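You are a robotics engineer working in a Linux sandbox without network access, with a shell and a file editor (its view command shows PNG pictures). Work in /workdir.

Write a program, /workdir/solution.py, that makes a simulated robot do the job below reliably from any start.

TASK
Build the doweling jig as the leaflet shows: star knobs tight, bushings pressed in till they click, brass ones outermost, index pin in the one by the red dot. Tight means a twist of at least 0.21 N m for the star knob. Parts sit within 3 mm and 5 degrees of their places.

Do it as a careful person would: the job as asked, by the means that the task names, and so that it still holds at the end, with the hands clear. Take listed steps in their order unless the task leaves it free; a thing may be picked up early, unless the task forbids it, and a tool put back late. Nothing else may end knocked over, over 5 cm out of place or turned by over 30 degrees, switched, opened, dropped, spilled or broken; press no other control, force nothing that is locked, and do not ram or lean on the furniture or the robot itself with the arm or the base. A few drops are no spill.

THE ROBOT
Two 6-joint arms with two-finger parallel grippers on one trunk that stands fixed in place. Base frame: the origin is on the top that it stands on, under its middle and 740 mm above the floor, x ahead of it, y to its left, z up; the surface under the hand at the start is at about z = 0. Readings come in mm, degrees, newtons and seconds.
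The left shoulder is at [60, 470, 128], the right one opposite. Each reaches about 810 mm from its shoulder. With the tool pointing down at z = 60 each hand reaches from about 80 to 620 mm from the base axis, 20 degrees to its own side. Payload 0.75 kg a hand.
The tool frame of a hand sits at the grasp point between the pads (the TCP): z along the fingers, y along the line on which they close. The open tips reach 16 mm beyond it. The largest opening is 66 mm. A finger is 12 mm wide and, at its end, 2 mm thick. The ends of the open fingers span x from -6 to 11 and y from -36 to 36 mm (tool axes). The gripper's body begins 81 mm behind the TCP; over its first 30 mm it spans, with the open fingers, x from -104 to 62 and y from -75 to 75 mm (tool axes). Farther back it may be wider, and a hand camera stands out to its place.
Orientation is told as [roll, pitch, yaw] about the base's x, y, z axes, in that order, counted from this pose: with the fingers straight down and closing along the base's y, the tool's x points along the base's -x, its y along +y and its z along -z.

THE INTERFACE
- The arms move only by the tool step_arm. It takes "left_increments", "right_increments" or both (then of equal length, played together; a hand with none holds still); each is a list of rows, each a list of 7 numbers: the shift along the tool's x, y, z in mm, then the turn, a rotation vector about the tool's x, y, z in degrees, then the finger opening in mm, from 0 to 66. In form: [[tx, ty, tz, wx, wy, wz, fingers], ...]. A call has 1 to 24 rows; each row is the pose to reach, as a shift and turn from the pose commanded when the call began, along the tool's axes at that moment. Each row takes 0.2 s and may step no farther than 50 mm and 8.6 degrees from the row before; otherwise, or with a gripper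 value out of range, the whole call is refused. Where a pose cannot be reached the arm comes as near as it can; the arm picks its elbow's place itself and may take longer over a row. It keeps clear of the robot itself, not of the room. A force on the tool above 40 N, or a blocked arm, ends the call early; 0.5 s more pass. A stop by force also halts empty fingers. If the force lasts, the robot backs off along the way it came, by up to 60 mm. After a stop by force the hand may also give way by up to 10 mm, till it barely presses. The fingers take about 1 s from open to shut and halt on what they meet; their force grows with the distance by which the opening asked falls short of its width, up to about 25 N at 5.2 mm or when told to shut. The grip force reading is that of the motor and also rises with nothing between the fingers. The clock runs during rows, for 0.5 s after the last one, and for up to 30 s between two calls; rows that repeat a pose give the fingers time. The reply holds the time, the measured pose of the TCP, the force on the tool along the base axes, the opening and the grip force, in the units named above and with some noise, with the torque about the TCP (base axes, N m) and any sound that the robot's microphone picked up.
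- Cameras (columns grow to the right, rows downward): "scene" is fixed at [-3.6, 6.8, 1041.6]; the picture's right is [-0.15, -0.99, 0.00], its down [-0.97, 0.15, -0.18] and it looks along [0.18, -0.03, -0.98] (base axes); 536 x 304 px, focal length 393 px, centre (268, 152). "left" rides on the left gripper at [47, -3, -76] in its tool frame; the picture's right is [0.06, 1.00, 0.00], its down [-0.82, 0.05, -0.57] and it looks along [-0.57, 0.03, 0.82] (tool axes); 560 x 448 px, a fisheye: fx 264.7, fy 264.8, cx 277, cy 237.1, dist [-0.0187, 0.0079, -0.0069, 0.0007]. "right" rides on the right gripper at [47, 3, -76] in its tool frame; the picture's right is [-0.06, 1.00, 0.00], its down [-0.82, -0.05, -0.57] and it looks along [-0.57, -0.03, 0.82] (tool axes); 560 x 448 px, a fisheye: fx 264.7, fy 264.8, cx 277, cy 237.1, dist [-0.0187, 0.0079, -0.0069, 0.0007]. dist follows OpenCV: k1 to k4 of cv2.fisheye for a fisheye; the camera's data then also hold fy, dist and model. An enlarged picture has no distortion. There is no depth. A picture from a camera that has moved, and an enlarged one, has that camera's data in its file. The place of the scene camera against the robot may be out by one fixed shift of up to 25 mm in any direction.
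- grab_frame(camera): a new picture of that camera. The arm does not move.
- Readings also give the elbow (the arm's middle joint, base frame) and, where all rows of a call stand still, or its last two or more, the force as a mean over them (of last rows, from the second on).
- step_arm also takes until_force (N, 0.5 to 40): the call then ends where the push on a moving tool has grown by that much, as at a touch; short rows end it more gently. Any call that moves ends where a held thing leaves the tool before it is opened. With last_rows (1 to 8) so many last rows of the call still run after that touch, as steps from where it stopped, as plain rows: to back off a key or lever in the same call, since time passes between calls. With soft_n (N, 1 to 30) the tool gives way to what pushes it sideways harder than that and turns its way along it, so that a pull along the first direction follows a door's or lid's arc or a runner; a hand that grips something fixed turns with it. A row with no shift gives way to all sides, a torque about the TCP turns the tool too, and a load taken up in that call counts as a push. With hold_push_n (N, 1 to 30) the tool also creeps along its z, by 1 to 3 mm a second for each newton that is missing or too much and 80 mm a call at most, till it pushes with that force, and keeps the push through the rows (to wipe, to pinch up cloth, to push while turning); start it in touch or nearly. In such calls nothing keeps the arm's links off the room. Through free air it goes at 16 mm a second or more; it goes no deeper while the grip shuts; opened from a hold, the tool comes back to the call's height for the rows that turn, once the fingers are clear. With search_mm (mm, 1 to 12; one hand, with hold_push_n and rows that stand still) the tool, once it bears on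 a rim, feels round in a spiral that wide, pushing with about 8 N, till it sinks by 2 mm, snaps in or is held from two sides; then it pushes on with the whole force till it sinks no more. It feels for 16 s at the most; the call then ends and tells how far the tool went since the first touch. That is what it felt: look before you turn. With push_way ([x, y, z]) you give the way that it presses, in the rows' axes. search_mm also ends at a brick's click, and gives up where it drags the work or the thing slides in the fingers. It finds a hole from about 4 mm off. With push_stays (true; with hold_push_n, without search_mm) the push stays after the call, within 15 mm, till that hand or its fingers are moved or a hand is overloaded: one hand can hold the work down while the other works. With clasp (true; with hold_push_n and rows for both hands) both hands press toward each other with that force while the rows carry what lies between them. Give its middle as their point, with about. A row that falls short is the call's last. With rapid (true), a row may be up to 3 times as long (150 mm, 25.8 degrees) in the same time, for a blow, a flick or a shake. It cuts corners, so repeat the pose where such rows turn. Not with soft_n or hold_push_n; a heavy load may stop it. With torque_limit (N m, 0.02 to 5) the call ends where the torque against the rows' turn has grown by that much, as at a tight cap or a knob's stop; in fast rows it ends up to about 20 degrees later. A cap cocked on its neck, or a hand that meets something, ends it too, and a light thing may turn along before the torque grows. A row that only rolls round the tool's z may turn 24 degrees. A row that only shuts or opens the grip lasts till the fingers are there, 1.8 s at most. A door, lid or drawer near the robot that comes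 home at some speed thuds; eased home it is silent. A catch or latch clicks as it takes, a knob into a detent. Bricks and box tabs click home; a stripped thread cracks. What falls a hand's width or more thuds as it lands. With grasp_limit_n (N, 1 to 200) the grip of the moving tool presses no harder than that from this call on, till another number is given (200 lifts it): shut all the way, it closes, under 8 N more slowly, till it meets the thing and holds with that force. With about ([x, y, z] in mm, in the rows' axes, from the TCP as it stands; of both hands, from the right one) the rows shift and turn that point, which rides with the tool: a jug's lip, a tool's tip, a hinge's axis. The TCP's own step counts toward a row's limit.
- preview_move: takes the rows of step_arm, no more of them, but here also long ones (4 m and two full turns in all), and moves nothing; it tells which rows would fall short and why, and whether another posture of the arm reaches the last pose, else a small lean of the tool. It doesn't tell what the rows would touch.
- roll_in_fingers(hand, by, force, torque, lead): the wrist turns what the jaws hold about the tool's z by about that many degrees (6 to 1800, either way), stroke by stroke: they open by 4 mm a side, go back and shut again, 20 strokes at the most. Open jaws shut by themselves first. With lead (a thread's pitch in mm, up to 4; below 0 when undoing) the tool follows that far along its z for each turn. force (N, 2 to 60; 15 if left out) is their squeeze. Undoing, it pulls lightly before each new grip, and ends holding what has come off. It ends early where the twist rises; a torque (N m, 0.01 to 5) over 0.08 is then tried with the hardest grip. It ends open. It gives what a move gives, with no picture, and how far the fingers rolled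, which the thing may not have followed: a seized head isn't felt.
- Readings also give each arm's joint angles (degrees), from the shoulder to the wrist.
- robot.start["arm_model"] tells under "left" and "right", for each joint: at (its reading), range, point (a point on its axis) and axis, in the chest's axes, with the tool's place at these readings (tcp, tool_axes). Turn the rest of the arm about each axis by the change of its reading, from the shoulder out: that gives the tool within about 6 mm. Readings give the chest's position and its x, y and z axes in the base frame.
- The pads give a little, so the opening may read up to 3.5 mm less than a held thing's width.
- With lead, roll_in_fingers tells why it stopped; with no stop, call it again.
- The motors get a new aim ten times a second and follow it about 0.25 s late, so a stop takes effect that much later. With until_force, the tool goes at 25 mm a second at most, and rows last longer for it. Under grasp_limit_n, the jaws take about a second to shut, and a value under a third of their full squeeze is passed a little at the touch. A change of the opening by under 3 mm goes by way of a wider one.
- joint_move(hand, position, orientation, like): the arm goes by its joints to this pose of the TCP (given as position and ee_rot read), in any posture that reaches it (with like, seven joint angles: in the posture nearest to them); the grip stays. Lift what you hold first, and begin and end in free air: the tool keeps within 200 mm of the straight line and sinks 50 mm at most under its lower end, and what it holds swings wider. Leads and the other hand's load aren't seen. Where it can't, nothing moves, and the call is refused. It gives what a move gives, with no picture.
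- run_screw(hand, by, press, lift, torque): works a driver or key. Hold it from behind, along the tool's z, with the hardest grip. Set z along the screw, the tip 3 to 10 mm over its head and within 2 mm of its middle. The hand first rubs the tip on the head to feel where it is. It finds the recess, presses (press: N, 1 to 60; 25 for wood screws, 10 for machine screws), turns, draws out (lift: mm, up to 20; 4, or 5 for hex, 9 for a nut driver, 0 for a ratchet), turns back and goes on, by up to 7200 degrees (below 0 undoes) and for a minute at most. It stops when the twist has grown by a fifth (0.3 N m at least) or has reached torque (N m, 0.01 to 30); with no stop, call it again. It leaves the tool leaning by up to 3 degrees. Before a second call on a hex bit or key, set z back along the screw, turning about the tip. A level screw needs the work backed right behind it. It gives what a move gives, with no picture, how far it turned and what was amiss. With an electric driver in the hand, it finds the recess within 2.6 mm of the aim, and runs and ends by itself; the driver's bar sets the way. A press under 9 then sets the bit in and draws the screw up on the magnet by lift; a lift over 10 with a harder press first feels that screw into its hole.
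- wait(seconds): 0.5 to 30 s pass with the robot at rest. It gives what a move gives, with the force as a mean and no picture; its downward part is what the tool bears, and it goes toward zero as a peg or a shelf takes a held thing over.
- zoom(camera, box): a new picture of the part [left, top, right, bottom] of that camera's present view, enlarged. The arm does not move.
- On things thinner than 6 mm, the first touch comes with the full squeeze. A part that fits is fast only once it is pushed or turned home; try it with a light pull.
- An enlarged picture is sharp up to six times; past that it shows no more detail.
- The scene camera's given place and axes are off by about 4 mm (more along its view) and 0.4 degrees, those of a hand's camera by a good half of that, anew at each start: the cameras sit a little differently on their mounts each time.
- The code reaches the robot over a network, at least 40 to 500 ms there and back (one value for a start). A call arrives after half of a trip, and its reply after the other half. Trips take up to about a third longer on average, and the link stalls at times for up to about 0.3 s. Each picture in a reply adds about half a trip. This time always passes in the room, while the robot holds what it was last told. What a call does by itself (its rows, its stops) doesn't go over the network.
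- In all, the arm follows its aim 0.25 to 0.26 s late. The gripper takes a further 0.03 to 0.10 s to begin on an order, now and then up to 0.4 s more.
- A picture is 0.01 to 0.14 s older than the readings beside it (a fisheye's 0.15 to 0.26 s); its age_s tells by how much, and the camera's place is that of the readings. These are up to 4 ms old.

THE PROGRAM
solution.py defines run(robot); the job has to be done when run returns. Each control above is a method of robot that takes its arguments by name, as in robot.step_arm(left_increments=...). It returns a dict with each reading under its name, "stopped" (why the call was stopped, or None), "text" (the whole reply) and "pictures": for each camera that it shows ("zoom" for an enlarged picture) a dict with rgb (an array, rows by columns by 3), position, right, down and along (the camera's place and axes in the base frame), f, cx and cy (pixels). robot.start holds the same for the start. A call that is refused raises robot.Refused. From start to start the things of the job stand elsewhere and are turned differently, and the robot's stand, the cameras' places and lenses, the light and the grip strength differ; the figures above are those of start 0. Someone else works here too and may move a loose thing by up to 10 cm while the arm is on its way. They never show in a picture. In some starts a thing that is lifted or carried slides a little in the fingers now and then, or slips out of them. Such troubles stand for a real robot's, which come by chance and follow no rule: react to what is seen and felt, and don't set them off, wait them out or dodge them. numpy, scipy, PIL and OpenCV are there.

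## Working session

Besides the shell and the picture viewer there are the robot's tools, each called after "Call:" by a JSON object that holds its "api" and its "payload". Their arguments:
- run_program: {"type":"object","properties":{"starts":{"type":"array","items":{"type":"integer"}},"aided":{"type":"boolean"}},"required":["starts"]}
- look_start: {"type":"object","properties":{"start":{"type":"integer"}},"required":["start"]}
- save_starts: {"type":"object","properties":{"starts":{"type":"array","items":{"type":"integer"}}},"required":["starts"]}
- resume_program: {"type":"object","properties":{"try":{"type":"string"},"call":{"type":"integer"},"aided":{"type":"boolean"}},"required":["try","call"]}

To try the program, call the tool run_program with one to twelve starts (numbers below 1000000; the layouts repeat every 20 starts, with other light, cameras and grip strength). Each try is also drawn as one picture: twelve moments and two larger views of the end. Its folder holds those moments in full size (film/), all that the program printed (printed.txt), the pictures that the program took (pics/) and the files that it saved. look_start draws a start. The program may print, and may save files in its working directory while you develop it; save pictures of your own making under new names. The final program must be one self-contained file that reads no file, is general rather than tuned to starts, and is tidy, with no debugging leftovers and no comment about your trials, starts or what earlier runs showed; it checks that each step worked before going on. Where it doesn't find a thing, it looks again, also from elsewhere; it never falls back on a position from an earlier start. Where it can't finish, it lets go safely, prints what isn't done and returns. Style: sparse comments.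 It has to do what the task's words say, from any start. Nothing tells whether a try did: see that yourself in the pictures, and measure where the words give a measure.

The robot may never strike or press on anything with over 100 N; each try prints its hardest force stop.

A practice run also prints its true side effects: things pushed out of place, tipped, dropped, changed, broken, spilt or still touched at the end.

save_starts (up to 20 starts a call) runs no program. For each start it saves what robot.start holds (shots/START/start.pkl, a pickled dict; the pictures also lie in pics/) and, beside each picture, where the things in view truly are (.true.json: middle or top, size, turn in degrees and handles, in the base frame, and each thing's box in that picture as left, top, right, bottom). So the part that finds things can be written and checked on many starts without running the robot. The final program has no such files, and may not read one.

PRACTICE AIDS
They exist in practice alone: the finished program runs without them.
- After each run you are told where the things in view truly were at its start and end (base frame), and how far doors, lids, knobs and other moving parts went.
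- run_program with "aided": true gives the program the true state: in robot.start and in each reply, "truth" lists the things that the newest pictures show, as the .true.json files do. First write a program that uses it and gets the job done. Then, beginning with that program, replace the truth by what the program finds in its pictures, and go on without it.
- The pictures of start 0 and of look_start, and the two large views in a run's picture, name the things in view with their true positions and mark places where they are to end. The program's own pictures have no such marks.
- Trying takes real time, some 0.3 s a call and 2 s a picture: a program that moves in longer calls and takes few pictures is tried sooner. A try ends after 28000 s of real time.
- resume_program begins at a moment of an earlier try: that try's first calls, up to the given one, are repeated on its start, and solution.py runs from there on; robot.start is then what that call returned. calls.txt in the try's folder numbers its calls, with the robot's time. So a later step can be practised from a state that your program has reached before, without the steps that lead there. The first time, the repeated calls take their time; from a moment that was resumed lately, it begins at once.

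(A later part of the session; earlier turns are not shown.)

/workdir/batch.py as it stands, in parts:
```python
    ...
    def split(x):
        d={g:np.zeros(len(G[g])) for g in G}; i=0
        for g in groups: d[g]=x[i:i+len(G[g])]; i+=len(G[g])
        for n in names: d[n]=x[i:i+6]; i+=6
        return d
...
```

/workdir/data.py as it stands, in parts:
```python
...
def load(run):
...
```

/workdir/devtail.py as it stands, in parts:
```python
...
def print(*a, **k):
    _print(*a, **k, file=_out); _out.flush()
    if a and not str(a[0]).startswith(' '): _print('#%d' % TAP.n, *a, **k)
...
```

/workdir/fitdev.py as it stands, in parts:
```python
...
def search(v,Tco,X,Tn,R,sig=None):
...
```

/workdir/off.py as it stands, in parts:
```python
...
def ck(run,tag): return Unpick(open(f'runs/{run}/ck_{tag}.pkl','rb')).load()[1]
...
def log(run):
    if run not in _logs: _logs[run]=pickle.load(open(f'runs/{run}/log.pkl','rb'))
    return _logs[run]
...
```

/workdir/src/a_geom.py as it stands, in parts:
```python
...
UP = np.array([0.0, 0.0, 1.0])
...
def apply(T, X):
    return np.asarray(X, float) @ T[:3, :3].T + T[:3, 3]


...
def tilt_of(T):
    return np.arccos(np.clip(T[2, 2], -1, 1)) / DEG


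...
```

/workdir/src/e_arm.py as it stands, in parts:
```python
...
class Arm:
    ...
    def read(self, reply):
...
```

Call:
{"api": "run_program", "payload": {"starts": [103,104,108,110,113,115,117], "aided": true}}

```text
start 103: the program ran to its end; ended at 2871 s after 1436 calls; force stops 0; side effects: none; picture: runs/021_start103/film.png
truly, at the start (base frame, mm): beech jig fence middle [365.0, -60.0, 26.0], turned -118.0 degrees; drilled jig plate middle [215.0, 305.0, 13.0], turned 168.0 degrees; index pin middle [408.0, -250.0, 24.0], turned -15.0 degrees; thick washer middle [240.0, 205.0, 24.0], turned -90.0 degrees; thick washer middle [240.0, 155.0, 24.0], turned -90.0 degrees; brass drill bushing middle [304.0, -297.0, 35.0], turned -83.0 degrees; steel drill bushing middle [253.0, -303.0, 35.0], turned -83.0 degrees; steel drill bushing middle [272.0, -452.0, 35.0], turned -83.0 degrees; steel drill bushing middle [311.0, -346.0, 35.0], turned -83.0 degrees; steel drill bushing middle [265.0, -402.0, 35.0], turned -83.0 degrees; brass drill bushing middle [259.0, -353.0, 35.0], turned -83.0 degrees; star knob middle [197.0, -183.0, 12.0], turned -149.0 degrees; star knob middle [113.0, -275.0, 12.0], turned 84.0 degrees; small primed panel middle [390.0, 650.0, 78.0], turned -90.0 degrees; small primed panel middle [320.0, 650.0, 78.0], turned -90.0 degrees; bushing block middle [288.0, -374.0, 18.0], turned -83.0 degrees
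truly, at the end (base frame, mm): beech jig fence middle [255.0, -51.0, 26.0], turned -160.0 degrees; drilled jig plate middle [258.0, -61.0, 36.0], turned 20.0 degrees; index pin middle [188.0, -104.0, 35.0], turned -38.0 degrees; thick washer middle [153.0, -87.0, 44.0], turned -180.0 degrees; thick washer middle [356.0, -13.0, 44.0], turned 173.0 degrees; brass drill bushing middle [290.0, -274.0, 47.0], turned -73.0 degrees; steel drill bushing middle [279.0, -71.0, 41.0], turned -91.0 degrees; steel drill bushing middle [247.0, -281.0, 47.0], turned -57.0 degrees; steel drill bushing middle [298.0, -227.0, 8.0], turned 41.0 degrees; steel drill bushing middle [248.0, -81.0, 41.0], turned 98.0 degrees; brass drill bushing middle [339.0, -49.0, 41.0], turned 179.0 degrees; star knob middle [241.0, -155.0, 12.0], turned -101.0 degrees; star knob middle [356.0, -14.0, 60.0], turned 113.0 degrees; bushing block middle [288.0, -375.0, 18.0], turned -83.0 degrees; small primed panel middle [320.0, 650.0, 78.0], turned -90.0 degrees; small primed panel middle [390.0, 650.0, 78.0], turned -90.0 degrees

#278 GAVE UP fit_washer the washer is not where it was
#292 Trying again: INJECTED washer phase 3 at [143. -91.  83.].
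#318 Trying again: the washer is not where it was.
#337 Trying again: the washer is not where it was.
#461 Trying again: the washer is nowhere to be seen.
#578 GAVE UP fit_washer the washer is nowhere to be seen
#597 Trying again: INJECTED star knob phase 3 at [345. -15.  80.].
#624 Trying again: the star knob has left the stud.
#638 Trying again: the star knob is not where it was.
#649 Trying again: the star knob is not where it was.
#659 GAVE UP fit_knob the star knob is not where it was
#676 Trying again: INJECTED star knob phase 2 at [144. -90. 106.].
#685 Trying again: the star knob is not where it was.
#699 Trying again: the star knob is not where it was.
#710 Trying again: the star knob is not where it was.
#716 GAVE UP fit_knob the star knob is not where it was
#729 Trying again: INJECTED steel bushing phase 2 at [240. -78. 106.].
#828 Trying again: INJECTED steel bushing phase 3 at [274. -68.  77.].
#867 Trying again: INJECTED steel bushing phase 2 at [ 229. -187.  116.].
#928 Trying again: no hand can take the steel bushing to its place.
#1067 Trying again: the steel bushing is nowhere to be seen.
#1121 Trying again: no hand can take the steel bushing to its place.
#1170 GAVE UP fit_bushing no hand can take the steel bushing to its place
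#1182 Trying again: INJECTED steel bushing phase 1 at [ 310. -342.   75.].
#1196 Trying again: the right arm stopped in row 11 (right hand): the held thing left the tool; the commanded pose is now the measured one.
#1205 Trying again: no hand can take the steel bushing to its place.
#1218 Trying again: no hand can take the steel bushing to its place.
#1259 GAVE UP fit_bushing no hand can take the steel bushing to its place
#1275 Trying again: INJECTED brass bushing phase 2 at [ 314. -132.  116.].
#1338 Trying again: INJECTED brass bushing phase 2 at [ 242. -194.  115.].
#1347 Trying again: no hand can take the brass bushing to its place.
#1350 Trying again: no hand can take the brass bushing to its place.
#1354 Trying again: no hand can take the brass bushing to its place.
#1358 GAVE UP fit_bushing no hand can take the brass bushing to its place
#1369 Trying again: INJECTED index pin phase 2 at [ 183. -101.  135.].
#1391 Trying again: the index pin has slid in the fingers.
#1411 Trying again: the index pin does not sit in its place.
#1435 The jig is built.
#1436 sim 2871 s real 3529 s cpu 567 s

start 104: the program ran to its end; ended at 2659 s after 1191 calls; force stops 4, the hardest at 52 N; side effects: none; picture: runs/021_start104/film.png
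truly, at the start (base frame, mm): beech jig fence middle [191.0, 17.0, 26.0], turned -112.0 degrees; drilled jig plate middle [287.0, 370.0, 13.0], turned -77.0 degrees; index pin middle [328.0, -264.0, 24.0], turned -19.0 degrees; thick washer middle [140.0, 305.0, 24.0], turned -90.0 degrees; thick washer middle [140.0, 255.0, 24.0], turned -90.0 degrees; brass drill bushing middle [240.0, -160.0, 35.0], turned -89.0 degrees; steel drill bushing middle [188.0, -160.0, 35.0], turned -89.0 degrees; steel drill bushing middle [189.0, -310.0, 35.0], turned -89.0 degrees; steel drill bushing middle [240.0, -210.0, 35.0], turned -89.0 degrees; steel drill bushing middle [189.0, -260.0, 35.0], turned -89.0 degrees; brass drill bushing middle [188.0, -210.0, 35.0], turned -89.0 degrees; star knob middle [65.0, -129.0, 12.0], turned -166.0 degrees; star knob middle [92.0, -262.0, 12.0], turned -144.0 degrees; leaflet middle [448.0, -4.0, 133.0], turned -95.0 degrees; bushing block middle [214.0, -235.0, 18.0], turned -89.0 degrees
truly, at the end (base frame, mm): beech jig fence middle [199.0, 7.0, 26.0], turned -30.0 degrees; drilled jig plate middle [193.0, -3.0, 36.0], turned -30.0 degrees; index pin middle [180.0, -58.0, 7.0], turned 53.0 degrees; thick washer middle [152.0, 277.0, 12.0], turned 134.0 degrees; thick washer middle [292.0, -46.0, 44.0], turned -97.0 degrees; brass drill bushing middle [234.0, -168.0, 44.0], turned -23.0 degrees; steel drill bushing middle [143.0, 7.0, 41.0], turned -82.0 degrees; steel drill bushing middle [171.0, -9.0, 41.0], turned -84.0 degrees; steel drill bushing middle [239.0, -137.0, 47.0], turned -87.0 degrees; steel drill bushing middle [207.0, -174.0, 47.0], turned 50.0 degrees; brass drill bushing middle [182.0, -219.0, 44.0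], turned -29.0 degrees; star knob middle [293.0, -46.0, 58.0], turned -149.0 degrees; star knob middle [105.0, 60.0, 58.0], turned 75.0 degrees; bushing block middle [213.0, -235.0, 18.0], turned -89.0 degrees; small primed panel middle [290.0, 750.0, 78.0], turned -90.0 degrees; small primed panel middle [220.0, 750.0, 78.0], turned -90.0 degrees
.
#213 GAVE UP fit_washer the left arm stopped in row 5 (left hand): the force on the tool passed its limit at 52 N (the readings are from after the stop); the commanded pose is now the measured one
#231 Trying again: INJECTED star knob phase 2 at [298. -43. 103.].
#247 Trying again: the star knob is not where it was.
#262 Trying again: the star knob is not where it was.
#367 Trying again: INJECTED star knob phase 1 at [ 101. -261.   38.].
#374 Trying again: the star knob has slid in the fingers.
#435 Trying again: the star knob has left the stud.
#451 Trying again: the star knob is not where it was.
#457 GAVE UP fit_knob the star knob is not where it was
#472 Trying again: INJECTED steel bushing phase 2 at [179. -34. 113.].
#514 Trying again: INJECTED steel bushing phase 2 at [ 202. -110.  114.].
#539 Trying again: the steel bushing is not where it was.
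#556 Trying again: the steel bushing is not where it was.
#599 Trying again: no hand can take the steel bushing to its place.
#711 GAVE UP fit_bushing the steel bushing is nowhere to be seen
#730 Trying again: INJECTED steel bushing phase 2 at [148.   7. 112.].
#779 Trying again: INJECTED steel bushing phase 2 at [229. -51. 113.].
#796 Trying again: the steel bushing is not where it was.
#813 Trying again: the steel bushing is not where it was.
#936 Trying again: the steel bushing is nowhere to be seen.
#952 GAVE UP fit_bushing the steel bushing is not where it was
#966 Trying again: INJECTED brass bushing phase 1 at [ 194. -205.   77.].
#980 Trying again: no hand can take the brass bushing to its place.
#983 Trying again: no hand can take the brass bushing to its place.
#1006 Trying again: the brass bushing is not where it was.
#1023 GAVE UP fit_bushing the brass bushing is not where it was
#1034 Trying again: INJECTED brass bushing phase 1 at [ 243. -153.   78.].
#1063 Trying again: no hand can take the brass bushing to its place.
#1070 Trying again: no hand can take the brass bushing to its place.
#1073 Trying again: no hand can take the brass bushing to its place.
#1077 GAVE UP fit_bushing no hand can take the brass bushing to its place
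#1091 Trying again: INJECTED index pin phase 2 at [120.  25. 124.].
#1116 Trying again: the index pin is not where it was.
#1169 Trying again: no hand can take the index pin to its place.
#1176 Trying again: no hand can take the index pin to its place.
#1190 GAVE UP fit_pin the index pin is not where it was
#1191 The jig is built.
#1191 sim 2659 s real 3351 s cpu 614 s

start 108: the program ran to its end; ended at 2062 s after 886 calls; force stops 0; side effects: none; picture: runs/021_start108/film.png
truly, at the start (base frame, mm): beech jig fence middle [351.0, -80.0, 26.0], turned 81.0 degrees; drilled jig plate middle [164.0, 208.0, 11.0], turned 163.0 degrees; index pin middle [381.0, -414.0, 29.0], turned -84.0 degrees; thick washer middle [240.0, 105.0, 24.0], turned -90.0 degrees; thick washer middle [240.0, 55.0, 24.0], turned -90.0 degrees; brass drill bushing middle [371.0, -315.0, 35.0], turned -84.0 degrees; steel drill bushing middle [319.0, -320.0, 35.0], turned -84.0 degrees; steel drill bushing middle [335.0, -469.0, 35.0], turned -84.0 degrees; steel drill bushing middle [376.0, -365.0, 35.0], turned -84.0 degrees; steel drill bushing middle [330.0, -420.0, 35.0], turned -84.0 degrees; brass drill bushing middle [324.0, -370.0, 35.0], turned -84.0 degrees; star knob middle [225.0, -254.0, 12.0], turned -7.0 degrees; star knob middle [204.0, -509.0, 12.0], turned -55.0 degrees; small primed panel middle [389.0, 550.0, 78.0], turned -90.0 degrees; small primed panel middle [320.0, 550.0, 78.0], turned -90.0 degrees; leaflet middle [618.0, 620.0, 133.0], turned -90.0 degrees
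truly, at the end (base frame, mm): beech jig fence middle [223.0, -50.0, 26.0], turned 19.0 degrees; drilled jig plate middle [227.0, -61.0, 36.0], turned 19.0 degrees; index pin middle [358.0, -244.0, 8.0], turned -18.0 degrees; thick washer middle [122.0, -85.0, 44.0], turned -155.0 degrees; thick washer middle [325.0, -14.0, 44.0], turned 163.0 degrees; brass drill bushing middle [156.0, -102.0, 41.0], turned -81.0 degrees; steel drill bushing middle [217.0, -81.0, 41.0], turned -48.0 degrees; steel drill bushing middle [187.0, -92.0, 41.0], turned -33.0 degrees; steel drill bushing middle [277.0, -60.0, 41.0], turned -34.0 degrees; steel drill bushing middle [247.0, -71.0, 41.0], turned -93.0 degrees; brass drill bushing middle [308.0, -50.0, 41.0], turned -48.0 degrees; star knob middle [365.0, -164.0, 12.0], turned 111.0 degrees; star knob middle [121.0, -86.0, 58.0], turned -68.0 degrees; small primed panel middle [318.0, 550.0, 78.0], turned -90.0 degrees; bushing block middle [352.0, -392.0, 18.0], turned -84.0 degrees; small primed panel middle [389.0, 550.0, 78.0], turned -90.0 degrees
#94 Trying again: INJECTED washer phase 2 at [329.  -7.  95.].
#232 Trying again: INJECTED washer phase 1 at [247. 102.  48.].
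#267 Trying again: the star knob is not where it was.
#290 Trying again: INJECTED star knob phase 2 at [ 311. -154.  106.].
#311 Trying again: the star knob is not where it was.
#334 Trying again: the star knob is not where it was.
#382 GAVE UP fit_knob the star knob has slid in the fingers
#397 Trying again: INJECTED star knob phase 1 at [ 213. -508.   41.].
#465 Trying again: INJECTED steel bushing phase 1 at [ 322. -317.   78.].
#505 Trying again: INJECTED steel bushing phase 2 at [ 282. -193.  117.].
#553 Trying again: INJECTED steel bushing phase 2 at [ 201. -113.  115.].
#632 Trying again: INJECTED steel bushing phase 3 at [283. -57.  77.].
#676 Trying again: INJECTED brass bushing phase 2 at [312. -73. 115.].
#711 Trying again: INJECTED brass bushing phase 1 at [ 378. -313.   77.].
#751 Trying again: INJECTED index pin phase 2 at [ 268. -249.  135.].
#803 Trying again: the index pin is nowhere to be seen.
#856 Trying again: the index pin is nowhere to be seen.
#872 Trying again: the index pin is not where it was.
#885 GAVE UP fit_pin the index pin is not where it was
#886 The jig is built.
#886 sim 2062 s real 2309 s cpu 292 s

start 110: the program ran to its end; ended at 1714 s after 873 calls; force stops 0; side effects: none; picture: runs/021_start110/film.png
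truly, at the start (base frame, mm): beech jig fence middle [323.0, 127.0, 26.0], turned -89.0 degrees; drilled jig plate middle [211.0, 274.0, 16.0], turned -90.0 degrees; index pin middle [415.0, -318.0, 24.0], turned 146.0 degrees; thick washer middle [140.0, 255.0, 24.0], turned -90.0 degrees; thick washer middle [140.0, 205.0, 24.0], turned -90.0 degrees; brass drill bushing middle [234.0, -152.0, 35.0], turned -63.0 degrees; steel drill bushing middle [188.0, -175.0, 35.0], turned -63.0 degrees; steel drill bushing middle [257.0, -309.0, 35.0], turned -63.0 degrees; steel drill bushing middle [257.0, -196.0, 35.0], turned -63.0 degrees; steel drill bushing middle [234.0, -264.0, 35.0], turned -63.0 degrees; brass drill bushing middle [211.0, -220.0, 35.0], turned -63.0 degrees; star knob middle [54.0, -155.0, 12.0], turned -175.0 degrees; star knob middle [96.0, -251.0, 12.0], turned -13.0 degrees; bushing block middle [245.0, -230.0, 18.0], turned -63.0 degrees; leaflet middle [475.0, 103.0, 133.0], turned -92.0 degrees
truly, at the end (base frame, mm): beech jig fence middle [206.0, -40.0, 26.0], turned -162.0 degrees; drilled jig plate middle [210.0, -50.0, 36.0], turned 18.0 degrees; index pin middle [418.0, -297.0, 7.0], turned 167.0 degrees; thick washer middle [104.0, -74.0, 44.0], turned -124.0 degrees; thick washer middle [309.0, -6.0, 44.0], turned -90.0 degrees; brass drill bushing middle [155.0, -123.0, 8.0], turned -68.0 degrees; steel drill bushing middle [230.0, -60.0, 41.0], turned -46.0 degrees; steel drill bushing middle [169.0, -81.0, 41.0], turned -34.0 degrees; steel drill bushing middle [260.0, -50.0, 41.0], turned -50.0 degrees; steel drill bushing middle [200.0, -70.0, 41.0], turned -110.0 degrees; brass drill bushing middle [291.0, -40.0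, 41.0], turned -46.0 degrees; star knob middle [309.0, -6.0, 59.0], turned 30.0 degrees; star knob middle [104.0, -74.0, 58.0], turned 83.0 degrees; bushing block middle [245.0, -230.0, 18.0], turned -63.0 degrees; small primed panel middle [220.0, 700.0, 78.0], turned -90.0 degrees; leaflet middle [475.0, 103.0, 133.0], turned -92.0 degrees
#95 Trying again: INJECTED washer phase 1 at [145. 204.  51.].
#208 Trying again: the washer is nowhere to be seen.
#250 Trying again: INJECTED washer phase 2 at [109. -85.  88.].
#292 Trying again: INJECTED star knob phase 1 at [  59. -151.   37.].
#298 Trying again: the star knob has slid in the fingers.
#363 Trying again: the star knob has left the stud.
#388 Trying again: the fingers missed the star knob.
#402 GAVE UP fit_knob the star knob is not where it was
#418 Trying again: INJECTED star knob phase 2 at [110. -92. 107.].
#525 Trying again: INJECTED steel bushing phase 2 at [204. -67.  95.].
#566 Trying again: INJECTED steel bushing phase 3 at [234. -53.  78.].
#598 Trying again: INJECTED steel bushing phase 2 at [ 186. -100.  113.].
#651 Trying again: INJECTED steel bushing phase 1 at [ 263. -190.   78.].
#690 Trying again: INJECTED brass bushing phase 1 at [ 217. -215.   77.].
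#728 Trying again: INJECTED brass bushing phase 2 at [140. -85. 116.].
#735 Trying again: no hand can take the brass bushing to its place.
#738 Trying again: no hand can take the brass bushing to its place.
#746 Trying again: no hand can take the brass bushing to its place.
#753 GAVE UP fit_bushing no hand can take the brass bushing to its place
#767 Trying again: INJECTED index pin phase 1 at [ 423. -315.   94.].
#786 Trying again: the index pin is not where it was.
#814 Trying again: no hand can take the index pin to its place.
#843 Trying again: no hand can take the index pin to its place.
#872 GAVE UP fit_pin no hand can take the index pin to its place
#873 The jig is built.
#873 sim 1714 s real 2178 s cpu 262 s

start 113: the program ran to its end; ended at 3130 s after 1294 calls; force stops 0; side effects: none; picture: runs/021_start113/film.png
truly, at the start (base frame, mm): beech jig fence middle [145.0, -3.0, 26.0], turned -99.0 degrees; drilled jig plate middle [254.0, 282.0, 16.0], turned 73.0 degrees; index pin middle [301.0, -276.0, 29.0], turned -98.0 degrees; thick washer middle [140.0, 205.0, 24.0], turned -90.0 degrees; thick washer middle [140.0, 155.0, 24.0], turned -90.0 degrees; brass drill bushing middle [314.0, -177.0, 35.0], turned -98.0 degrees; steel drill bushing middle [263.0, -170.0, 35.0], turned -98.0 degrees; steel drill bushing middle [243.0, -319.0, 35.0], turned -98.0 degrees; steel drill bushing middle [307.0, -227.0, 35.0], turned -98.0 degrees; steel drill bushing middle [249.0, -269.0, 35.0], turned -98.0 degrees; brass drill bushing middle [256.0, -220.0, 35.0], turned -98.0 degrees; star knob middle [64.0, -197.0, 12.0], turned -82.0 degrees; star knob middle [172.0, -236.0, 12.0], turned -6.0 degrees; small primed panel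 middle [290.0, 650.0, 78.0], turned -90.0 degrees; bushing block middle [278.0, -248.0, 18.0], turned -98.0 degrees; small primed panel middle [220.0, 650.0, 78.0], turned -90.0 degrees
truly, at the end (base frame, mm): beech jig fence middle [242.0, -81.0, 26.0], turned 173.0 degrees; drilled jig plate middle [240.0, -92.0, 36.0], turned -7.0 degrees; index pin middle [237.0, -199.0, 60.0], turned -83.0 degrees; thick washer middle [135.0, -68.0, 44.0], turned -133.0 degrees; thick washer middle [349.0, -93.0, 44.0], turned -121.0 degrees; brass drill bushing middle [206.0, -117.0, 8.0], turned -143.0 degrees; steel drill bushing middle [191.0, -103.0, 41.0], turned -89.0 degrees; steel drill bushing middle [213.0, -159.0, 8.0], turned 4.0 degrees; steel drill bushing middle [431.0, -337.0, 11.0], turned -77.0 degrees; steel drill bushing middle [254.0, -110.0, 41.0], turned 143.0 degrees; brass drill bushing middle [315.0, -121.0, 7.0], turned -36.0 degrees; star knob middle [135.0, -68.0, 62.0], turned 100.0 degrees; star knob middle [349.0, -94.0, 58.0], turned -54.0 degrees; bushing block middle [275.0, -253.0, 18.0], turned -95.0 degrees; small primed panel middle [290.0, 650.0, 78.0], turned -90.0 degrees; small primed panel middle [220.0, 650.0, 78.0], turned -90.0 degrees
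.].
#187 Trying again: INJECTED washer phase 2 at [125.  -9.  99.].
#208 Trying again: the washer is not where it was.
#257 Trying again: INJECTED star knob phase 2 at [ 230. -138.  108.].
#268 Trying again: the star knob is not where it was.
#365 Trying again: INJECTED star knob phase 3 at [121. -71.  84.].
#371 Trying again: the star knob has slid in the fingers.
#399 Trying again: the star knob has left the stud.
#455 Trying again: the star knob did not take the thread.
#459 GAVE UP fit_knob the plate is not where it was
#485 Trying again: INJECTED steel bushing phase 2 at [ 221. -105.   93.].
#539 Trying again: the steel bushing is not where it was.
#604 Trying again: the steel bushing is not where it was.
#636 Trying again: the steel bushing is not where it was.
#684 GAVE UP fit_bushing the steel bushing is not where it was
#697 Trying again: INJECTED steel bushing phase 2 at [ 254. -107.   97.].
#785 Trying again: the fingers did not get round the steel bushing.
#795 Trying again: the fingers did not get round the steel bushing.
#805 Trying again: the fingers did not get round the steel bushing.
#821 Trying again: INJECTED steel bushing phase 1 at [ 261. -168.   71.].
#865 Trying again: INJECTED steel bushing phase 3 at [ 290. -101.   73.].
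#898 Trying again: the steel bushing did not click.
#917 Trying again: the steel bushing did not click.
#938 Trying again: the steel bushing did not click.
#958 GAVE UP fit_bushing the steel bushing did not click
#977 Trying again: INJECTED brass bushing phase 2 at [ 319. -107.   92.].
#1010 Trying again: the brass bushing did not click.
#1016 Trying again: the brass bushing has slid in the fingers.
#1036 Trying again: the brass bushing did not click.
#1056 GAVE UP fit_bushing the brass bushing did not click
#1076 Trying again: INJECTED brass bushing phase 2 at [ 188. -108.  114.].
#1083 Trying again: no hand can take the brass bushing to its place.
#1086 Trying again: no hand can take the brass bushing to its place.
#1094 Trying again: no hand can take the brass bushing to its place.
#1101 GAVE UP fit_bushing no hand can take the brass bushing to its place
#1113 Trying again: INJECTED index pin phase 2 at [ 188. -128.  135.].
#1157 Trying again: the index pin is nowhere to be seen.
#1202 Trying again: the index pin is nowhere to be seen.
#1247 Trying again: the index pin is nowhere to be seen.
#1292 GAVE UP fit_pin the index pin is nowhere to be seen
#1294 The jig is built.
#1294 sim 3129 s real 3970 s cpu 408 s

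start 115: the program ran to its end; ended at 3460 s after 1726 calls; force stops 0; side effects: none; picture: runs/021_start115/film.png
truly, at the start (base frame, mm): beech jig fence middle [261.0, -92.0, 26.0], turned -174.0 degrees; drilled jig plate middle [358.0, 317.0, 11.0], turned -102.0 degrees; index pin middle [473.0, -265.0, 24.0], turned 172.0 degrees; thick washer middle [190.0, 305.0, 24.0], turned -90.0 degrees; thick washer middle [190.0, 255.0, 24.0], turned -90.0 degrees; brass drill bushing middle [296.0, -185.0, 35.0], turned -90.0 degrees; steel drill bushing middle [244.0, -185.0, 35.0], turned -90.0 degrees; steel drill bushing middle [244.0, -335.0, 35.0], turned -90.0 degrees; steel drill bushing middle [296.0, -235.0, 35.0], turned -90.0 degrees; steel drill bushing middle [244.0, -285.0, 35.0], turned -90.0 degrees; brass drill bushing middle [244.0, -235.0, 35.0], turned -90.0 degrees; star knob middle [-8.0, -112.0, 12.0], turned -62.0 degrees; star knob middle [148.0, -269.0, 12.0], turned -78.0 degrees; bushing block middle [270.0, -260.0, 18.0], turned -90.0 degrees; small primed panel middle [340.0, 750.0, 78.0], turned -90.0 degrees; small primed panel middle [270.0, 750.0, 78.0], turned -90.0 degrees
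truly, at the end (base frame, mm): beech jig fence middle [226.0, -478.0, 44.0], turned 121.0 degrees; drilled jig plate middle [235.0, -472.0, 34.0], turned -59.0 degrees; index pin middle [473.0, -265.0, 24.0], turned 172.0 degrees; brass drill bushing middle [297.0, -185.0, 35.0], turned -90.0 degrees; steel drill bushing middle [404.0, -427.0, 11.0], turned -164.0 degrees; steel drill bushing middle [241.0, -449.0, 29.0], turned 9.0 degrees; steel drill bushing middle [297.0, -235.0, 35.0], turned -90.0 degrees; steel drill bushing middle [245.0, -284.0, 35.0], turned -89.0 degrees; brass drill bushing middle [245.0, -235.0, 35.0], turned -90.0 degrees; star knob middle [170.0, -385.0, 12.0], turned -71.0 degrees; bushing block middle [271.0, -260.0, 18.0], turned -90.0 degrees; small primed panel middle [340.0, 750.0, 78.0], turned -90.0 degrees; small primed panel middle [270.0, 750.0, 78.0], turned -90.0 degrees
#102 Trying again: INJECTED washer phase 2 at [321. -14.  88.].
#147 Trying again: INJECTED washer phase 3 at [118. -91.  77.].
#260 Trying again: the washer is nowhere to be seen.
#378 Trying again: the washer is nowhere to be seen.
#491 Trying again: the washer is nowhere to be seen.
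#606 GAVE UP fit_washer the washer is nowhere to be seen
#609 Trying again: the star knob is not where it was.
#635 Trying again: INJECTED star knob phase 3 at [319. -13.  83.].
#641 Trying again: the star knob has slid in the fingers.
#699 Trying again: INJECTED star knob phase 2 at [  -3. -180.   68.].
#774 Trying again: INJECTED steel bushing phase 3 at [213. -73.  78.].
#814 Trying again: INJECTED steel bushing phase 3 at [243. -63.  77.].
#829 Trying again: the plate is not where it was.
#860 Trying again: the fence is nowhere to be seen.
#892 Trying again: the fence is nowhere to be seen.
#924 GAVE UP fit_bushing the fence is nowhere to be seen
#960 Trying again: the fence is nowhere to be seen.
#992 Trying again: the fence is nowhere to be seen.
#1024 Trying again: the fence is nowhere to be seen.
#1056 Trying again: the fence is nowhere to be seen.
#1088 GAVE UP fit_bushing the fence is nowhere to be seen
#1119 Trying again: the fence is nowhere to be seen.
#1151 Trying again: the fence is nowhere to be seen.
#1183 Trying again: the fence is nowhere to be seen.
#1215 Trying again: the fence is nowhere to be seen.
#1247 GAVE UP fit_bushing the fence is nowhere to be seen
#1278 Trying again: the fence is nowhere to be seen.
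#1310 Trying again: the fence is nowhere to be seen.
#1342 Trying again: the fence is nowhere to be seen.
#1374 Trying again: the fence is nowhere to be seen.
#1406 GAVE UP fit_bushing the fence is nowhere to be seen
#1437 Trying again: the fence is nowhere to be seen.
#1469 Trying again: the fence is nowhere to be seen.
#1501 Trying again: the fence is nowhere to be seen.
#1533 Trying again: the fence is nowhere to be seen.
#1565 GAVE UP fit_bushing the fence is nowhere to be seen
#1596 Trying again: the fence is nowhere to be seen.
#1628 Trying again: the fence is nowhere to be seen.
#1660 Trying again: the fence is nowhere to be seen.
#1692 Trying again: the fence is nowhere to be seen.
#1724 GAVE UP fit_pin the fence is nowhere to be seen
#1726 The jig is built.
#1726 sim 3460 s real 4002 s cpu 223 s

start 117: the program ran to its end; ended at 4040 s after 1873 calls; force stops 0; side effects: none; picture: runs/021_start117/film.png
truly, at the start (base frame, mm): beech jig fence middle [292.0, -57.0, 26.0], turned 95.0 degrees; drilled jig plate middle [189.0, 336.0, 14.0], turned -10.0 degrees; index pin middle [380.0, -347.0, 24.0], turned -96.0 degrees; thick washer middle [190.0, 255.0, 24.0], turned -90.0 degrees; thick washer middle [190.0, 205.0, 24.0], turned -90.0 degrees; brass drill bushing middle [268.0, -250.0, 35.0], turned -83.0 degrees; steel drill bushing middle [217.0, -256.0, 35.0], turned -83.0 degrees; steel drill bushing middle [234.0, -405.0, 35.0], turned -83.0 degrees; steel drill bushing middle [274.0, -299.0, 35.0], turned -83.0 degrees; steel drill bushing middle [228.0, -355.0, 35.0], turned -83.0 degrees; brass drill bushing middle [222.0, -305.0, 35.0], turned -83.0 degrees; star knob middle [190.0, -63.0, 12.0], turned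 -126.0 degrees; star knob middle [86.0, -274.0, 12.0], turned 118.0 degrees; bushing block middle [251.0, -327.0, 18.0], turned -83.0 degrees; small primed panel middle [340.0, 700.0, 78.0], turned -90.0 degrees; small primed panel middle [270.0, 700.0, 78.0], turned -90.0 degrees
truly, at the end (base frame, mm): beech jig fence middle [361.0, 304.0, 18.0], turned -73.0 degrees; drilled jig plate middle [372.0, 307.0, 29.0], turned -72.0 degrees; index pin middle [380.0, -347.0, 24.0], turned -96.0 degrees; thick washer middle [347.0, 413.0, 17.0], turned -73.0 degrees; brass drill bushing middle [268.0, -250.0, 35.0], turned -83.0 degrees; steel drill bushing middle [217.0, -256.0, 35.0], turned -83.0 degrees; steel drill bushing middle [234.0, -405.0, 35.0], turned -83.0 degrees; steel drill bushing middle [274.0, -299.0, 35.0], turned -83.0 degrees; steel drill bushing middle [228.0, -355.0, 35.0], turned -83.0 degrees; brass drill bushing middle [222.0, -305.0, 35.0], turned -83.0 degrees; star knob middle [278.0, -47.0, 12.0], turned 14.0 degrees; star knob middle [361.0, 417.0, 18.0], turned -73.0 degrees; bushing block middle [251.0, -327.0, 18.0], turned -83.0 degrees; small primed panel middle [340.0, 700.0, 78.0], turned -90.0 degrees; small primed panel middle [270.0, 700.0, 78.0], turned -90.0 degrees
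ng again: INJECTED star knob phase 2 at [254. -42. 110.].
#662 Trying again: the star knob is not where it was.
#673 Trying again: the star knob is not where it was.
#683 Trying again: the star knob is not where it was.
#694 GAVE UP fit_knob the star knob is not where it was
#709 Trying again: INJECTED star knob phase 3 at [143.  56.  86.].
#715 Trying again: the star knob has slid in the fingers.
#741 Trying again: the star knob has left the stud.
#758 Trying again: the plate is not where it was.
#788 GAVE UP fit_knob the fence is nowhere to be seen
#823 Trying again: the fence is nowhere to be seen.
#854 Trying again: the fence is nowhere to be seen.
#885 Trying again: the fence is nowhere to be seen.
#916 Trying again: the fence is nowhere to be seen.
#947 GAVE UP fit_bushing the fence is nowhere to be seen
#977 Trying again: the fence is nowhere to be seen.
#1008 Trying again: the fence is nowhere to be seen.
#1039 Trying again: the fence is nowhere to be seen.
#1070 Trying again: the fence is nowhere to be seen.
#1101 GAVE UP fit_bushing the fence is nowhere to be seen
#1131 Trying again: the fence is nowhere to be seen.
#1162 Trying again: the fence is nowhere to be seen.
#1193 Trying again: the fence is nowhere to be seen.
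#1224 Trying again: the fence is nowhere to be seen.
#1255 GAVE UP fit_bushing the fence is nowhere to be seen
#1285 Trying again: the fence is nowhere to be seen.
#1316 Trying again: the fence is nowhere to be seen.
#1347 Trying again: the fence is nowhere to be seen.
#1378 Trying again: the fence is nowhere to be seen.
#1409 GAVE UP fit_bushing the fence is nowhere to be seen
#1439 Trying again: the fence is nowhere to be seen.
#1470 Trying again: the fence is nowhere to be seen.
#1501 Trying again: the fence is nowhere to be seen.
#1532 Trying again: the fence is nowhere to be seen.
#1563 GAVE UP fit_bushing the fence is nowhere to be seen
#1593 Trying again: the fence is nowhere to be seen.
#1624 Trying again: the fence is nowhere to be seen.
#1655 Trying again: the fence is nowhere to be seen.
#1686 Trying again: the fence is nowhere to be seen.
#1717 GAVE UP fit_bushing the fence is nowhere to be seen
#1747 Trying again: the fence is nowhere to be seen.
#1778 Trying again: the fence is nowhere to be seen.
#1809 Trying again: the fence is nowhere to be seen.
#1840 Trying again: the fence is nowhere to be seen.
#1871 GAVE UP fit_pin the fence is nowhere to be seen
#1873 The jig is built.
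#1873 sim 4040 s real 4593 s cpu 257 s
```

```bash
cd /workdir && python - <<'EOF'
import pickle
L=pickle.load(open('runs/021_start103/log.pkl','rb'))
for i,(n,k,e) in enumerate(L[140:175],140):
    if e.get('truth') and n!='step_arm':
        print(i,n,[t for t in e['truth'] if 'washer' in str(t)][:1]); break
EOF
sed -n '/step 3 fit_washer/,/step 4/p' runs/021_start103/detail.txt | grep -v "trial" | cut -c1-150 | head -50
```

```text
141 zoom [{'name': 'thick washer', 'centre': [240.0, 205.0, 24.0], 'size': [24.0, 24.0, 4.0], 'yaw': -90.0, 'tilt': 0, 'foot_top_z': [22.0, 26.0]}]
 == step 3 fit_washer call 98 t 182
  #100 match washer ok  q0.84 n273 s2 / q0.83 n273 s2 [-0.2  0.3  0.4]
Trying again: the fingers did not get round the washer.
  #111 match washer ok  q0.84 n278 s1 / q0.84 n278 s0 [-0.1  0.2 -0.1]
  #117 match washer ok  q0.87 n259 s1 / q0.87 n259 s0 [-0.2 -0.1  0.6] grip [ 6.7  0.2 11. ] tilt 0.3
  #119 match plate ok  q0.93 n187 s3 [-0.  -0.2  0.3]
Trying again: INJECTED washer phase 3 at [345. -21.  89.].
  #136 match plate ok  q0.95 n275 s5 [ 0.  -0.9  0.8]
  #141 match washer BAD q0.38 n300 s4 / q0.41 n291 s6 [0. 0. 0.]
Trying again: the washer is not where it was.
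  #155 match plate ok  q0.93 n274 s1 [-0.1 -0.1  0.5]
  #161 match washer stand ok  q1.00 n47 s0 [-0.2 -0.   0.3]
  #165 match bushing block ok  q1.00 n104 s0 [-0.3 -0.1  0.1]
Trying again: the washer is nowhere to be seen.
  #273 match plate ok  q0.96 n274 s2 [-0.3 -0.   0.3]
  #278 match washer BAD q0.39 n298 s6 / q0.41 n295 s1 [0. 0. 0.]
GAVE UP fit_washer the washer is not where it was
 == step 4 fit_washer call 279 t 510
```

```bash
cd /workdir && cat > ev.py <<'EOF'
"""events after injected drops: python ev.py run"""
import sys,glob,re,pickle,numpy as np
for d in sorted(glob.glob(f'runs/{sys.argv[1]}_start*')):
    L=pickle.load(open(d+'/log.pkl','rb')); txt=open(d+'/printed.txt').read() if 0 else None
    steps=open(d+'/detail.txt').read().split(' == step ')[1:]
    nums=[int(re.search(r'call (\d+)',s)[1]) for s in steps]+[len(L)]
    for s,a,b in zip(steps,nums,nums[1:]):
        m=re.search(r'INJECTED (.*?) phase (\d) at \[(.*?)\]',s)
        if not m or (sys.argv[2:] and sys.argv[2] not in m[1]): continue
        p=np.array(m[3].split(),float)
        n0=int(re.findall(r'#(\d+)',s[:m.start()])[-1]) if '#' in s[:m.start()] else a
        key=m[1].split()[-1]; before=[t['centre'] for n,k,e in L[:n0+1] for t in e.get('truth') or [] if key in t['name'] ]
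        got=None
        for i in range(n0+1,b):
            if L[i][0]=='step_arm' or not L[i][2].get('cams'): continue
            c=[t for t in L[i][2].get('truth') or [] if key in t['name'] and 'block' not in t['name'] and not any(np.linalg.norm(np.subtract(t['centre'],o))<1.1 for o in before[-60:])]
            if c and any(L[j][0]=='wait' for j in range(n0,i)):
                t=min(c,key=lambda t:np.linalg.norm(t['centre'][:2]-p[:2])); got=(i,[int(x) for x in t['centre']],t['tilt']); break
        msgs=[re.sub(r'the (steel |brass |star |index )?(bushing|knob|pin|washer) ?','',x)[:22] for x in re.findall(r'(?:Trying again:|GAVE UP \w+) (.*)',s[m.end():])]
        print(d[-3:],'#%d'%a,key,'ph',m[2],'truth',got,b-a,'FAIL' if 'GAVE' in s else 'ok',msgs)
EOF
python ev.py 021 washer;python ev.py 021 knob; python ev.py 021 pin; python ev.py 021 plate; python ev.py 021 fence
```

```text
103 #98 washer ph 3 truth (129, [355, -20, 44], 0) 181 FAIL ['is not where it was.', 'is nowhere to be seen.', 'is not where it was']
103 #279 washer ph 3 truth (299, [150, -91, 44], 0) 300 FAIL ['is not where it was.', 'is not where it was.', 'is nowhere to be seen.', 'is nowhere to be seen']
104 #86 washer ph 2 truth (120, [206, 125, 16], 0) 84 ok ['sticks.', 'did not go in.']
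104 #170 washer ph 1 truth (188, [152, 277, 12], 180) 44 FAIL ['the left arm stopped i', 'the left arm stopped i', 'the left arm stopped i', 'the left arm stopped i']
108 #79 washer ph 2 truth (99, [293, 16, 2], 0) 139 ok []
108 #218 washer ph 1 truth (249, [242, 104, 39], 0) 46 ok []
110 #86 washer ph 1 truth (100, [139, 206, 24], 0) 152 ok ['is nowhere to be seen.']
110 #238 washer ph 2 truth (256, [109, -43, 2], 0) 45 ok []
113 #127 washer ph 1 truth (142, [141, 154, 24], 0) 46 ok []
113 #173 washer ph 2 truth (193, [134, 84, 2], 0) 72 ok ['is not where it was.']
115 #90 washer ph 2 truth (108, [294, 21, 2], 0) 43 ok []
115 #133 washer ph 3 truth (153, [112, -88, 44], 0) 474 FAIL ['is nowhere to be seen.', 'is nowhere to be seen.', 'is nowhere to be seen.', 'is nowhere to be seen']
117 #93 washer ph 2 truth (113, [278, 83, 2], 0) 47 ok []
117 #140 washer ph 3 truth (158, [145, 59, 44], 0) 499 FAIL ['is nowhere to be seen.', 'is nowhere to be seen.', 'is nowhere to be seen.', 'is nowhere to be seen']
103 #579 knob ph 3 truth (601, [357, -20, 82], 0) 81 FAIL ['has left the stud.', 'is not where it was.', 'is not where it was.', 'is not where it was']
103 #660 knob ph 2 truth (681, [241, -154, 12], 180) 57 FAIL ['is not where it was.', 'is not where it was.', 'is not where it was.', 'is not where it was']
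104 #214 knob ph 2 truth (236, [260, -55, 54], 0) 142 ok ['is not where it was.', 'is not where it was.']
104 #356 knob ph 1 truth (372, [107, 62, 69], 2) 102 FAIL ['has slid in the finger', 'has left the stud.', 'is not where it was.', 'is not where it was']
108 #264 knob ph 2 truth (295, [255, -295, 13], 63) 125 FAIL ['is not where it was.', 'is not where it was.', 'has slid in the finger']
108 #389 knob ph 1 truth (402, [213, -501, 12], 0) 64 ok []
110 #283 knob ph 1 truth (296, [306, -15, 68], 1) 120 FAIL ['has slid in the finger', 'has left the stud.', 'the fingers missed .', 'is not where it was']
110 #403 knob ph 2 truth (423, [113, -171, 13], 63) 110 ok []
113 #245 knob ph 2 truth (262, [202, -191, 12], 0) 106 ok ['is not where it was.']
113 #351 knob ph 3 truth (369, [121, -78, 80], 1) 114 FAIL ['has slid in the finger', 'has left the stud.', 'did not take the threa', 'the plate is not where']
115 #607 knob ph 3 truth (639, [315, -15, 80], 0) 81 ok ['has slid in the finger']
115 #688 knob ph 2 truth (704, [-8, -152, 12], 0) 73 ok []
117 #639 knob ph 2 truth None 57 FAIL ['is not where it was.', 'is not where it was.', 'is not where it was.', 'is not where it was']
117 #696 knob ph 3 truth (713, [145, 58, 78], 1) 99 FAIL ['has slid in the finger', 'has left the stud.', 'the plate is not where', 'the fence is nowhere t']
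103 #1359 pin ph 2 truth (1373, [287, -91, 7], 83) 78 ok ['has slid in the finger', 'does not sit in its pl']
104 #1078 pin ph 2 truth (1097, [180, -58, 7], 83) 114 FAIL ['is not where it was.', 'no hand can take to it', 'no hand can take to it', 'is not where it was']
108 #738 pin ph 2 truth (755, [358, -244, 8], 90) 149 FAIL ['is nowhere to be seen.', 'is nowhere to be seen.', 'is not where it was.', 'is not where it was']
110 #754 pin ph 1 truth (772, [418, -297, 7], 83) 120 FAIL ['is not where it was.', 'no hand can take to it', 'no hand can take to it', 'no hand can take to it']
113 #1102 pin ph 2 truth (1117, [237, -199, 60], 0) 193 FAIL ['is nowhere to be seen.', 'is nowhere to be seen.', 'is nowhere to be seen.', 'is nowhere to be seen']
```

```bash
cd /workdir && python ev.py 021 bushing | cut -c1-170
```

```text
103 #717 bushing ph 2 truth (734, [313, -185, 8], 90) 97 ok []
103 #814 bushing ph 3 truth (833, [279, -74, 42], 0) 42 ok []
103 #856 bushing ph 2 truth (872, [247, -280, 47], 0) 315 FAIL ['no hand can take to it', 'is nowhere to be seen.', 'no hand can take to it', 'no hand can take to it']
103 #1171 bushing ph 1 truth (1187, [304, -297, 35], 0) 89 FAIL ['the right arm stopped ', 'no hand can take to it', 'no hand can take to it', 'no hand can take to it']
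103 #1260 bushing ph 2 truth (1280, [292, -166, 8], 90) 61 ok []
103 #1321 bushing ph 2 truth (1343, [290, -274, 47], 0) 38 FAIL ['no hand can take to it', 'no hand can take to it', 'no hand can take to it', 'no hand can take to it']
104 #458 bushing ph 2 truth (477, [180, -123, 11], 0) 43 ok []
104 #501 bushing ph 2 truth (519, [187, -159, 35], 0) 212 FAIL ['is not where it was.', 'is not where it was.', 'no hand can take to it', 'is nowhere to be seen']
104 #713 bushing ph 2 truth (750, [163, -78, 33], 1) 52 ok []
104 #765 bushing ph 2 truth (784, [234, -139, 47], 0) 188 FAIL ['is not where it was.', 'is not where it was.', 'is nowhere to be seen.', 'is not where it was']
104 #953 bushing ph 1 truth (971, [182, -219, 44], 90) 71 FAIL ['no hand can take to it', 'no hand can take to it', 'is not where it was.', 'is not where it was']
104 #1024 bushing ph 1 truth (1039, [239, -137, 47], 0) 54 FAIL ['no hand can take to it', 'no hand can take to it', 'no hand can take to it', 'no hand can take to it']
108 #453 bushing ph 1 truth (470, [370, -314, 35], 0) 38 ok []
108 #491 bushing ph 2 truth (510, [295, -280, 11], 0) 45 ok []
108 #536 bushing ph 2 truth (558, [230, -199, 11], 0) 83 ok []
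108 #619 bushing ph 3 truth (637, [278, -60, 42], 0) 40 ok []
108 #659 bushing ph 2 truth (681, [314, -166, 11], 0) 43 ok []
108 #702 bushing ph 1 truth (724, [372, -314, 57], 0) 36 ok []
110 #513 bushing ph 2 truth (541, [207, -111, 32], 0) 40 ok []
110 #553 bushing ph 3 truth (571, [230, -59, 42], 0) 34 ok []
110 #587 bushing ph 2 truth (603, [211, -188, 47], 0) 55 ok []
110 #642 bushing ph 1 truth (666, [257, -196, 58], 0) 38 ok []
110 #680 bushing ph 1 truth (703, [211, -219, 58], 0) 37 ok []
110 #717 bushing ph 2 truth None 37 FAIL ['no hand can take to it', 'no hand can take to it', 'no hand can take to it', 'no hand can take to it']
113 #465 bushing ph 2 truth (490, [224, -136, 11], 0) 220 FAIL ['is not where it was.', 'is not where it was.', 'is not where it was.', 'is not where it was']
113 #685 bushing ph 2 truth (702, [247, -166, 47], 0) 91 ok []
113 #776 bushing ph 1 truth (826, [257, -177, 35], 0) 74 ok []
113 #850 bushing ph 3 truth (870, [286, -108, 42], 0) 114 FAIL ['did not click.', 'did not click.', 'did not click.', 'did not click']
113 #964 bushing ph 2 truth (982, [315, -121, 7], 77) 98 FAIL ['did not click.', 'has slid in the finger', 'did not click.', 'did not click']
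113 #1062 bushing ph 2 truth (1081, [206, -117, 8], 90) 40 FAIL ['no hand can take to it', 'no hand can take to it', 'no hand can take to it', 'no hand can take to it']
115 #761 bushing ph 3 truth (779, [207, -79, 42], 0) 40 ok []
115 #801 bushing ph 3 truth (819, [237, -69, 40], 0) 130 FAIL ['the plate is not where', 'the fence is nowhere t', 'the fence is nowhere t', 'the fence is nowhere t']
```

```bash
cd /workdir && cat > t2.py <<'EOF'
from off import *
import sys,glob,re
np.set_printoptions(precision=0)
# believed pose at each retry vs truth
def cks(run): return sorted(int(re.search(r'ck_(\d+)_r',f)[1]) for f in glob.glob(f'runs/{run}/ck_*_r.pkl'))
def truth(run,n,key,p):
    L=log(run); c=[t for nm,k,e in L[max(0,n-12):n+1] for t in e.get('truth') or [] if key in t['name'] and 'block' not in t['name']]
    t=min(c[::-1],key=lambda t:np.linalg.norm(t['centre']-p)) if c else None
    return t and (np.array(t['centre']),t['tilt'])
if __name__=='__main__':
  for run in sys.argv[1:]:
    run='021_start'+run
    msgs=re.findall(r'(?:Trying again:|GAVE UP \w+) (.*)',open(f'runs/{run}/detail.txt').read())
    msgs=re.findall(r'Trying again: (.*)',open(f'runs/{run}/detail.txt').read())
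    for n,m in zip(cks(run),msgs):
        if not('no hand' in m or 'not where' in m): continue
        job=ck(run,f'{n}_r'); key=[k for k in('bushing','knob','pin','washer','plate') if k in m][0]
        lost=[p for p in job.parts if not p.known and p.last is not None and key in p.name]
        if not lost: continue
        p=lost[-1]; c=apply(p.last,[0,0,-p.kind.height/2])
        print(run[-3:],n,key,m[:7],'belief',c,'tilt %.0f'%tilt_of(p.last),'truth',truth(run,n,key,c))
EOF
python t2.py 103 104 108 110 113 117
```

```text
103 66 plate the pla belief [201. 311.  13.] tilt 2 truth (array([215., 305.,  13.]), 3)
103 141 washer the was belief [342. -19.  55.] tilt 1 truth (array([355., -20.,  44.]), 0)
103 318 washer the was belief [342. -19.  56.] tilt 0 truth (array([355., -20.,  44.]), 0)
103 337 washer the was belief [343. -19.  55.] tilt 3 truth (array([355., -20.,  44.]), 0)
103 638 knob the sta belief [290. 173.  14.] tilt 89 truth (array([357., -18.,  60.]), 0)
103 649 knob the sta belief [221. 176.  24.] tilt 89 truth (array([357., -18.,  60.]), 0)
103 685 knob the sta belief [ 235. -151.   12.] tilt 2 truth (array([ 241., -154.,   12.]), 180)
103 699 knob the sta belief [341. 158.  13.] tilt 88 truth (array([357., -18.,  60.]), 0)
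103 710 knob the sta belief [287. 171.  13.] tilt 88 truth (array([357., -18.,  60.]), 0)
103 928 bushing no hand belief [357. -55.   8.] tilt 86 truth (array([279., -73.,  41.]), 0)
103 1121 bushing no hand belief [245. -83.   8.] tilt 86 truth (array([249., -84.,  41.]), 0)
103 1205 bushing no hand belief [ 293. -224.    8.] tilt 89 truth (array([ 298., -227.,    8.]), 90)
103 1218 bushing no hand belief [356. -56.   8.] tilt 86 truth (array([279., -73.,  41.]), 0)
103 1347 bushing no hand belief [ 293. -223.    9.] tilt 91 truth (array([ 298., -227.,    8.]), 90)
103 1350 bushing no hand belief [ 293. -224.    9.] tilt 90 truth (array([ 298., -227.,    8.]), 90)
103 1354 bushing no hand belief [ 293. -224.    9.] tilt 90 truth (array([ 298., -227.,    8.]), 90)
104 247 knob the sta belief [184.  31.  56.] tilt 89 truth (array([260., -55.,  54.]), 0)
104 262 knob the sta belief [193.  26.  56.] tilt 89 truth (array([260., -55.,  54.]), 0)
104 451 knob the sta belief [208. 270.  14.] tilt 90 truth (array([105.,  61.,  58.]), 0)
104 539 bushing the ste belief [299. -41.  51.] tilt 91 truth (array([171.,  -9.,  41.]), 0)
104 556 bushing the ste belief [298. -41.  51.] tilt 91 truth (array([171.,  -9.,  41.]), 0)
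104 599 bushing no hand belief [298. -77.   8.] tilt 89 truth (array([ 240., -160.,   35.]), 0)
104 796 bushing the ste belief [299. -41.  51.] tilt 91 truth (array([ 234., -139.,   47.]), 0)
104 813 bushing the ste belief [299. -41.  51.] tilt 91 truth (array([ 234., -139.,   47.]), 0)
104 980 bushing no hand belief [ 429. -213.    8.] tilt 89 truth (array([ 237., -159.,   35.]), 0)
104 983 bushing no hand belief [ 433. -215.    4.] tilt 91 truth (array([ 237., -159.,   35.]), 0)
104 1006 bushing the bra belief [298. -41.  51.] tilt 91 truth (array([ 234., -139.,   47.]), 0)
104 1063 bushing no hand belief [302. -41.  51.] tilt 91 truth (array([ 239., -137.,   47.]), 0)
104 1070 bushing no hand belief [297. -79.   9.] tilt 95 truth (array([ 239., -137.,   47.]), 0)
104 1073 bushing no hand belief [296. -78.   8.] tilt 96 truth (array([ 239., -137.,   47.]), 0)
104 1116 pin the ind belief [ 212. -178.   30.] tilt 1 truth (array([180., -58.,   7.]), 83)
104 1169 pin no hand belief [183. -60.   7.] tilt 87 truth (array([180., -58.,   7.]), 83)
104 1176 pin no hand belief [183. -59.   7.] tilt 87 truth (array([180., -58.,   7.]), 83)
108 267 knob the sta belief [ 228. -253.   12.] tilt 1 truth (array([ 225., -254.,   12.]), 0)
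108 311 knob the sta belief [ 355. -472.   48.] tilt 64 truth (array([ 204., -509.,   12.]), 0)
108 334 knob the sta belief [236.  69.  23.] tilt 88 truth (array([ 255., -295.,   13.]), 63)
108 856 pin the ind belief [ 266. -254.  108.] tilt 0 truth (array([ 358., -244.,    8.]), 90)
110 735 bushing no hand belief [ 158. -120.    8.] tilt 90 truth (array([ 155., -123.,    8.]), 90)
110 738 bushing no hand belief [ 158. -121.    8.] tilt 90 truth (array([ 155., -123.,    8.]), 90)
110 746 bushing no hand belief [ 158. -121.    9.] tilt 92 truth (array([ 155., -123.,    8.]), 90)
110 786 pin the ind belief [232. -59.  45.] tilt 1 truth (array([ 418., -297.,    7.]), 83)
110 814 pin no hand belief [ 422. -294.    7.] tilt 87 truth (array([ 418., -297.,    7.]), 83)
110 843 pin no hand belief [ 422. -294.    7.] tilt 87 truth (array([ 418., -297.,    7.]), 83)
113 208 washer the was belief [131.  86.   2.] tilt 1 truth (array([134.,  84.,   2.]), 0)
113 268 knob the sta belief [216. 170.  14.] tilt 90 truth (array([ 202., -191.,   12.]), 0)
113 539 bushing the ste belief [187. 159.   9.] tilt 93 truth (array([ 224., -136.,   11.]), 0)
113 1016 bushing no hand belief [ 429. -332.   13.] tilt 4 truth (array([ 308., -181.,   35.]), 0)
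113 1036 bushing no hand belief [ 429. -332.   13.] tilt 4 truth (array([ 308., -181.,   35.]), 0)
113 1056 bushing no hand belief [ 429. -332.   13.] tilt 4 truth (array([ 308., -181.,   35.]), 0)
117 662 knob the sta belief [246. 217.  14.] tilt 90 truth (array([278., -47.,  12.]), 180)
117 673 knob the sta belief [179. 218.  23.] tilt 89 truth (array([278., -47.,  12.]), 180)
117 683 knob the sta belief [284. 344.  14.] tilt 90 truth (array([278., -47.,  12.]), 180)
```

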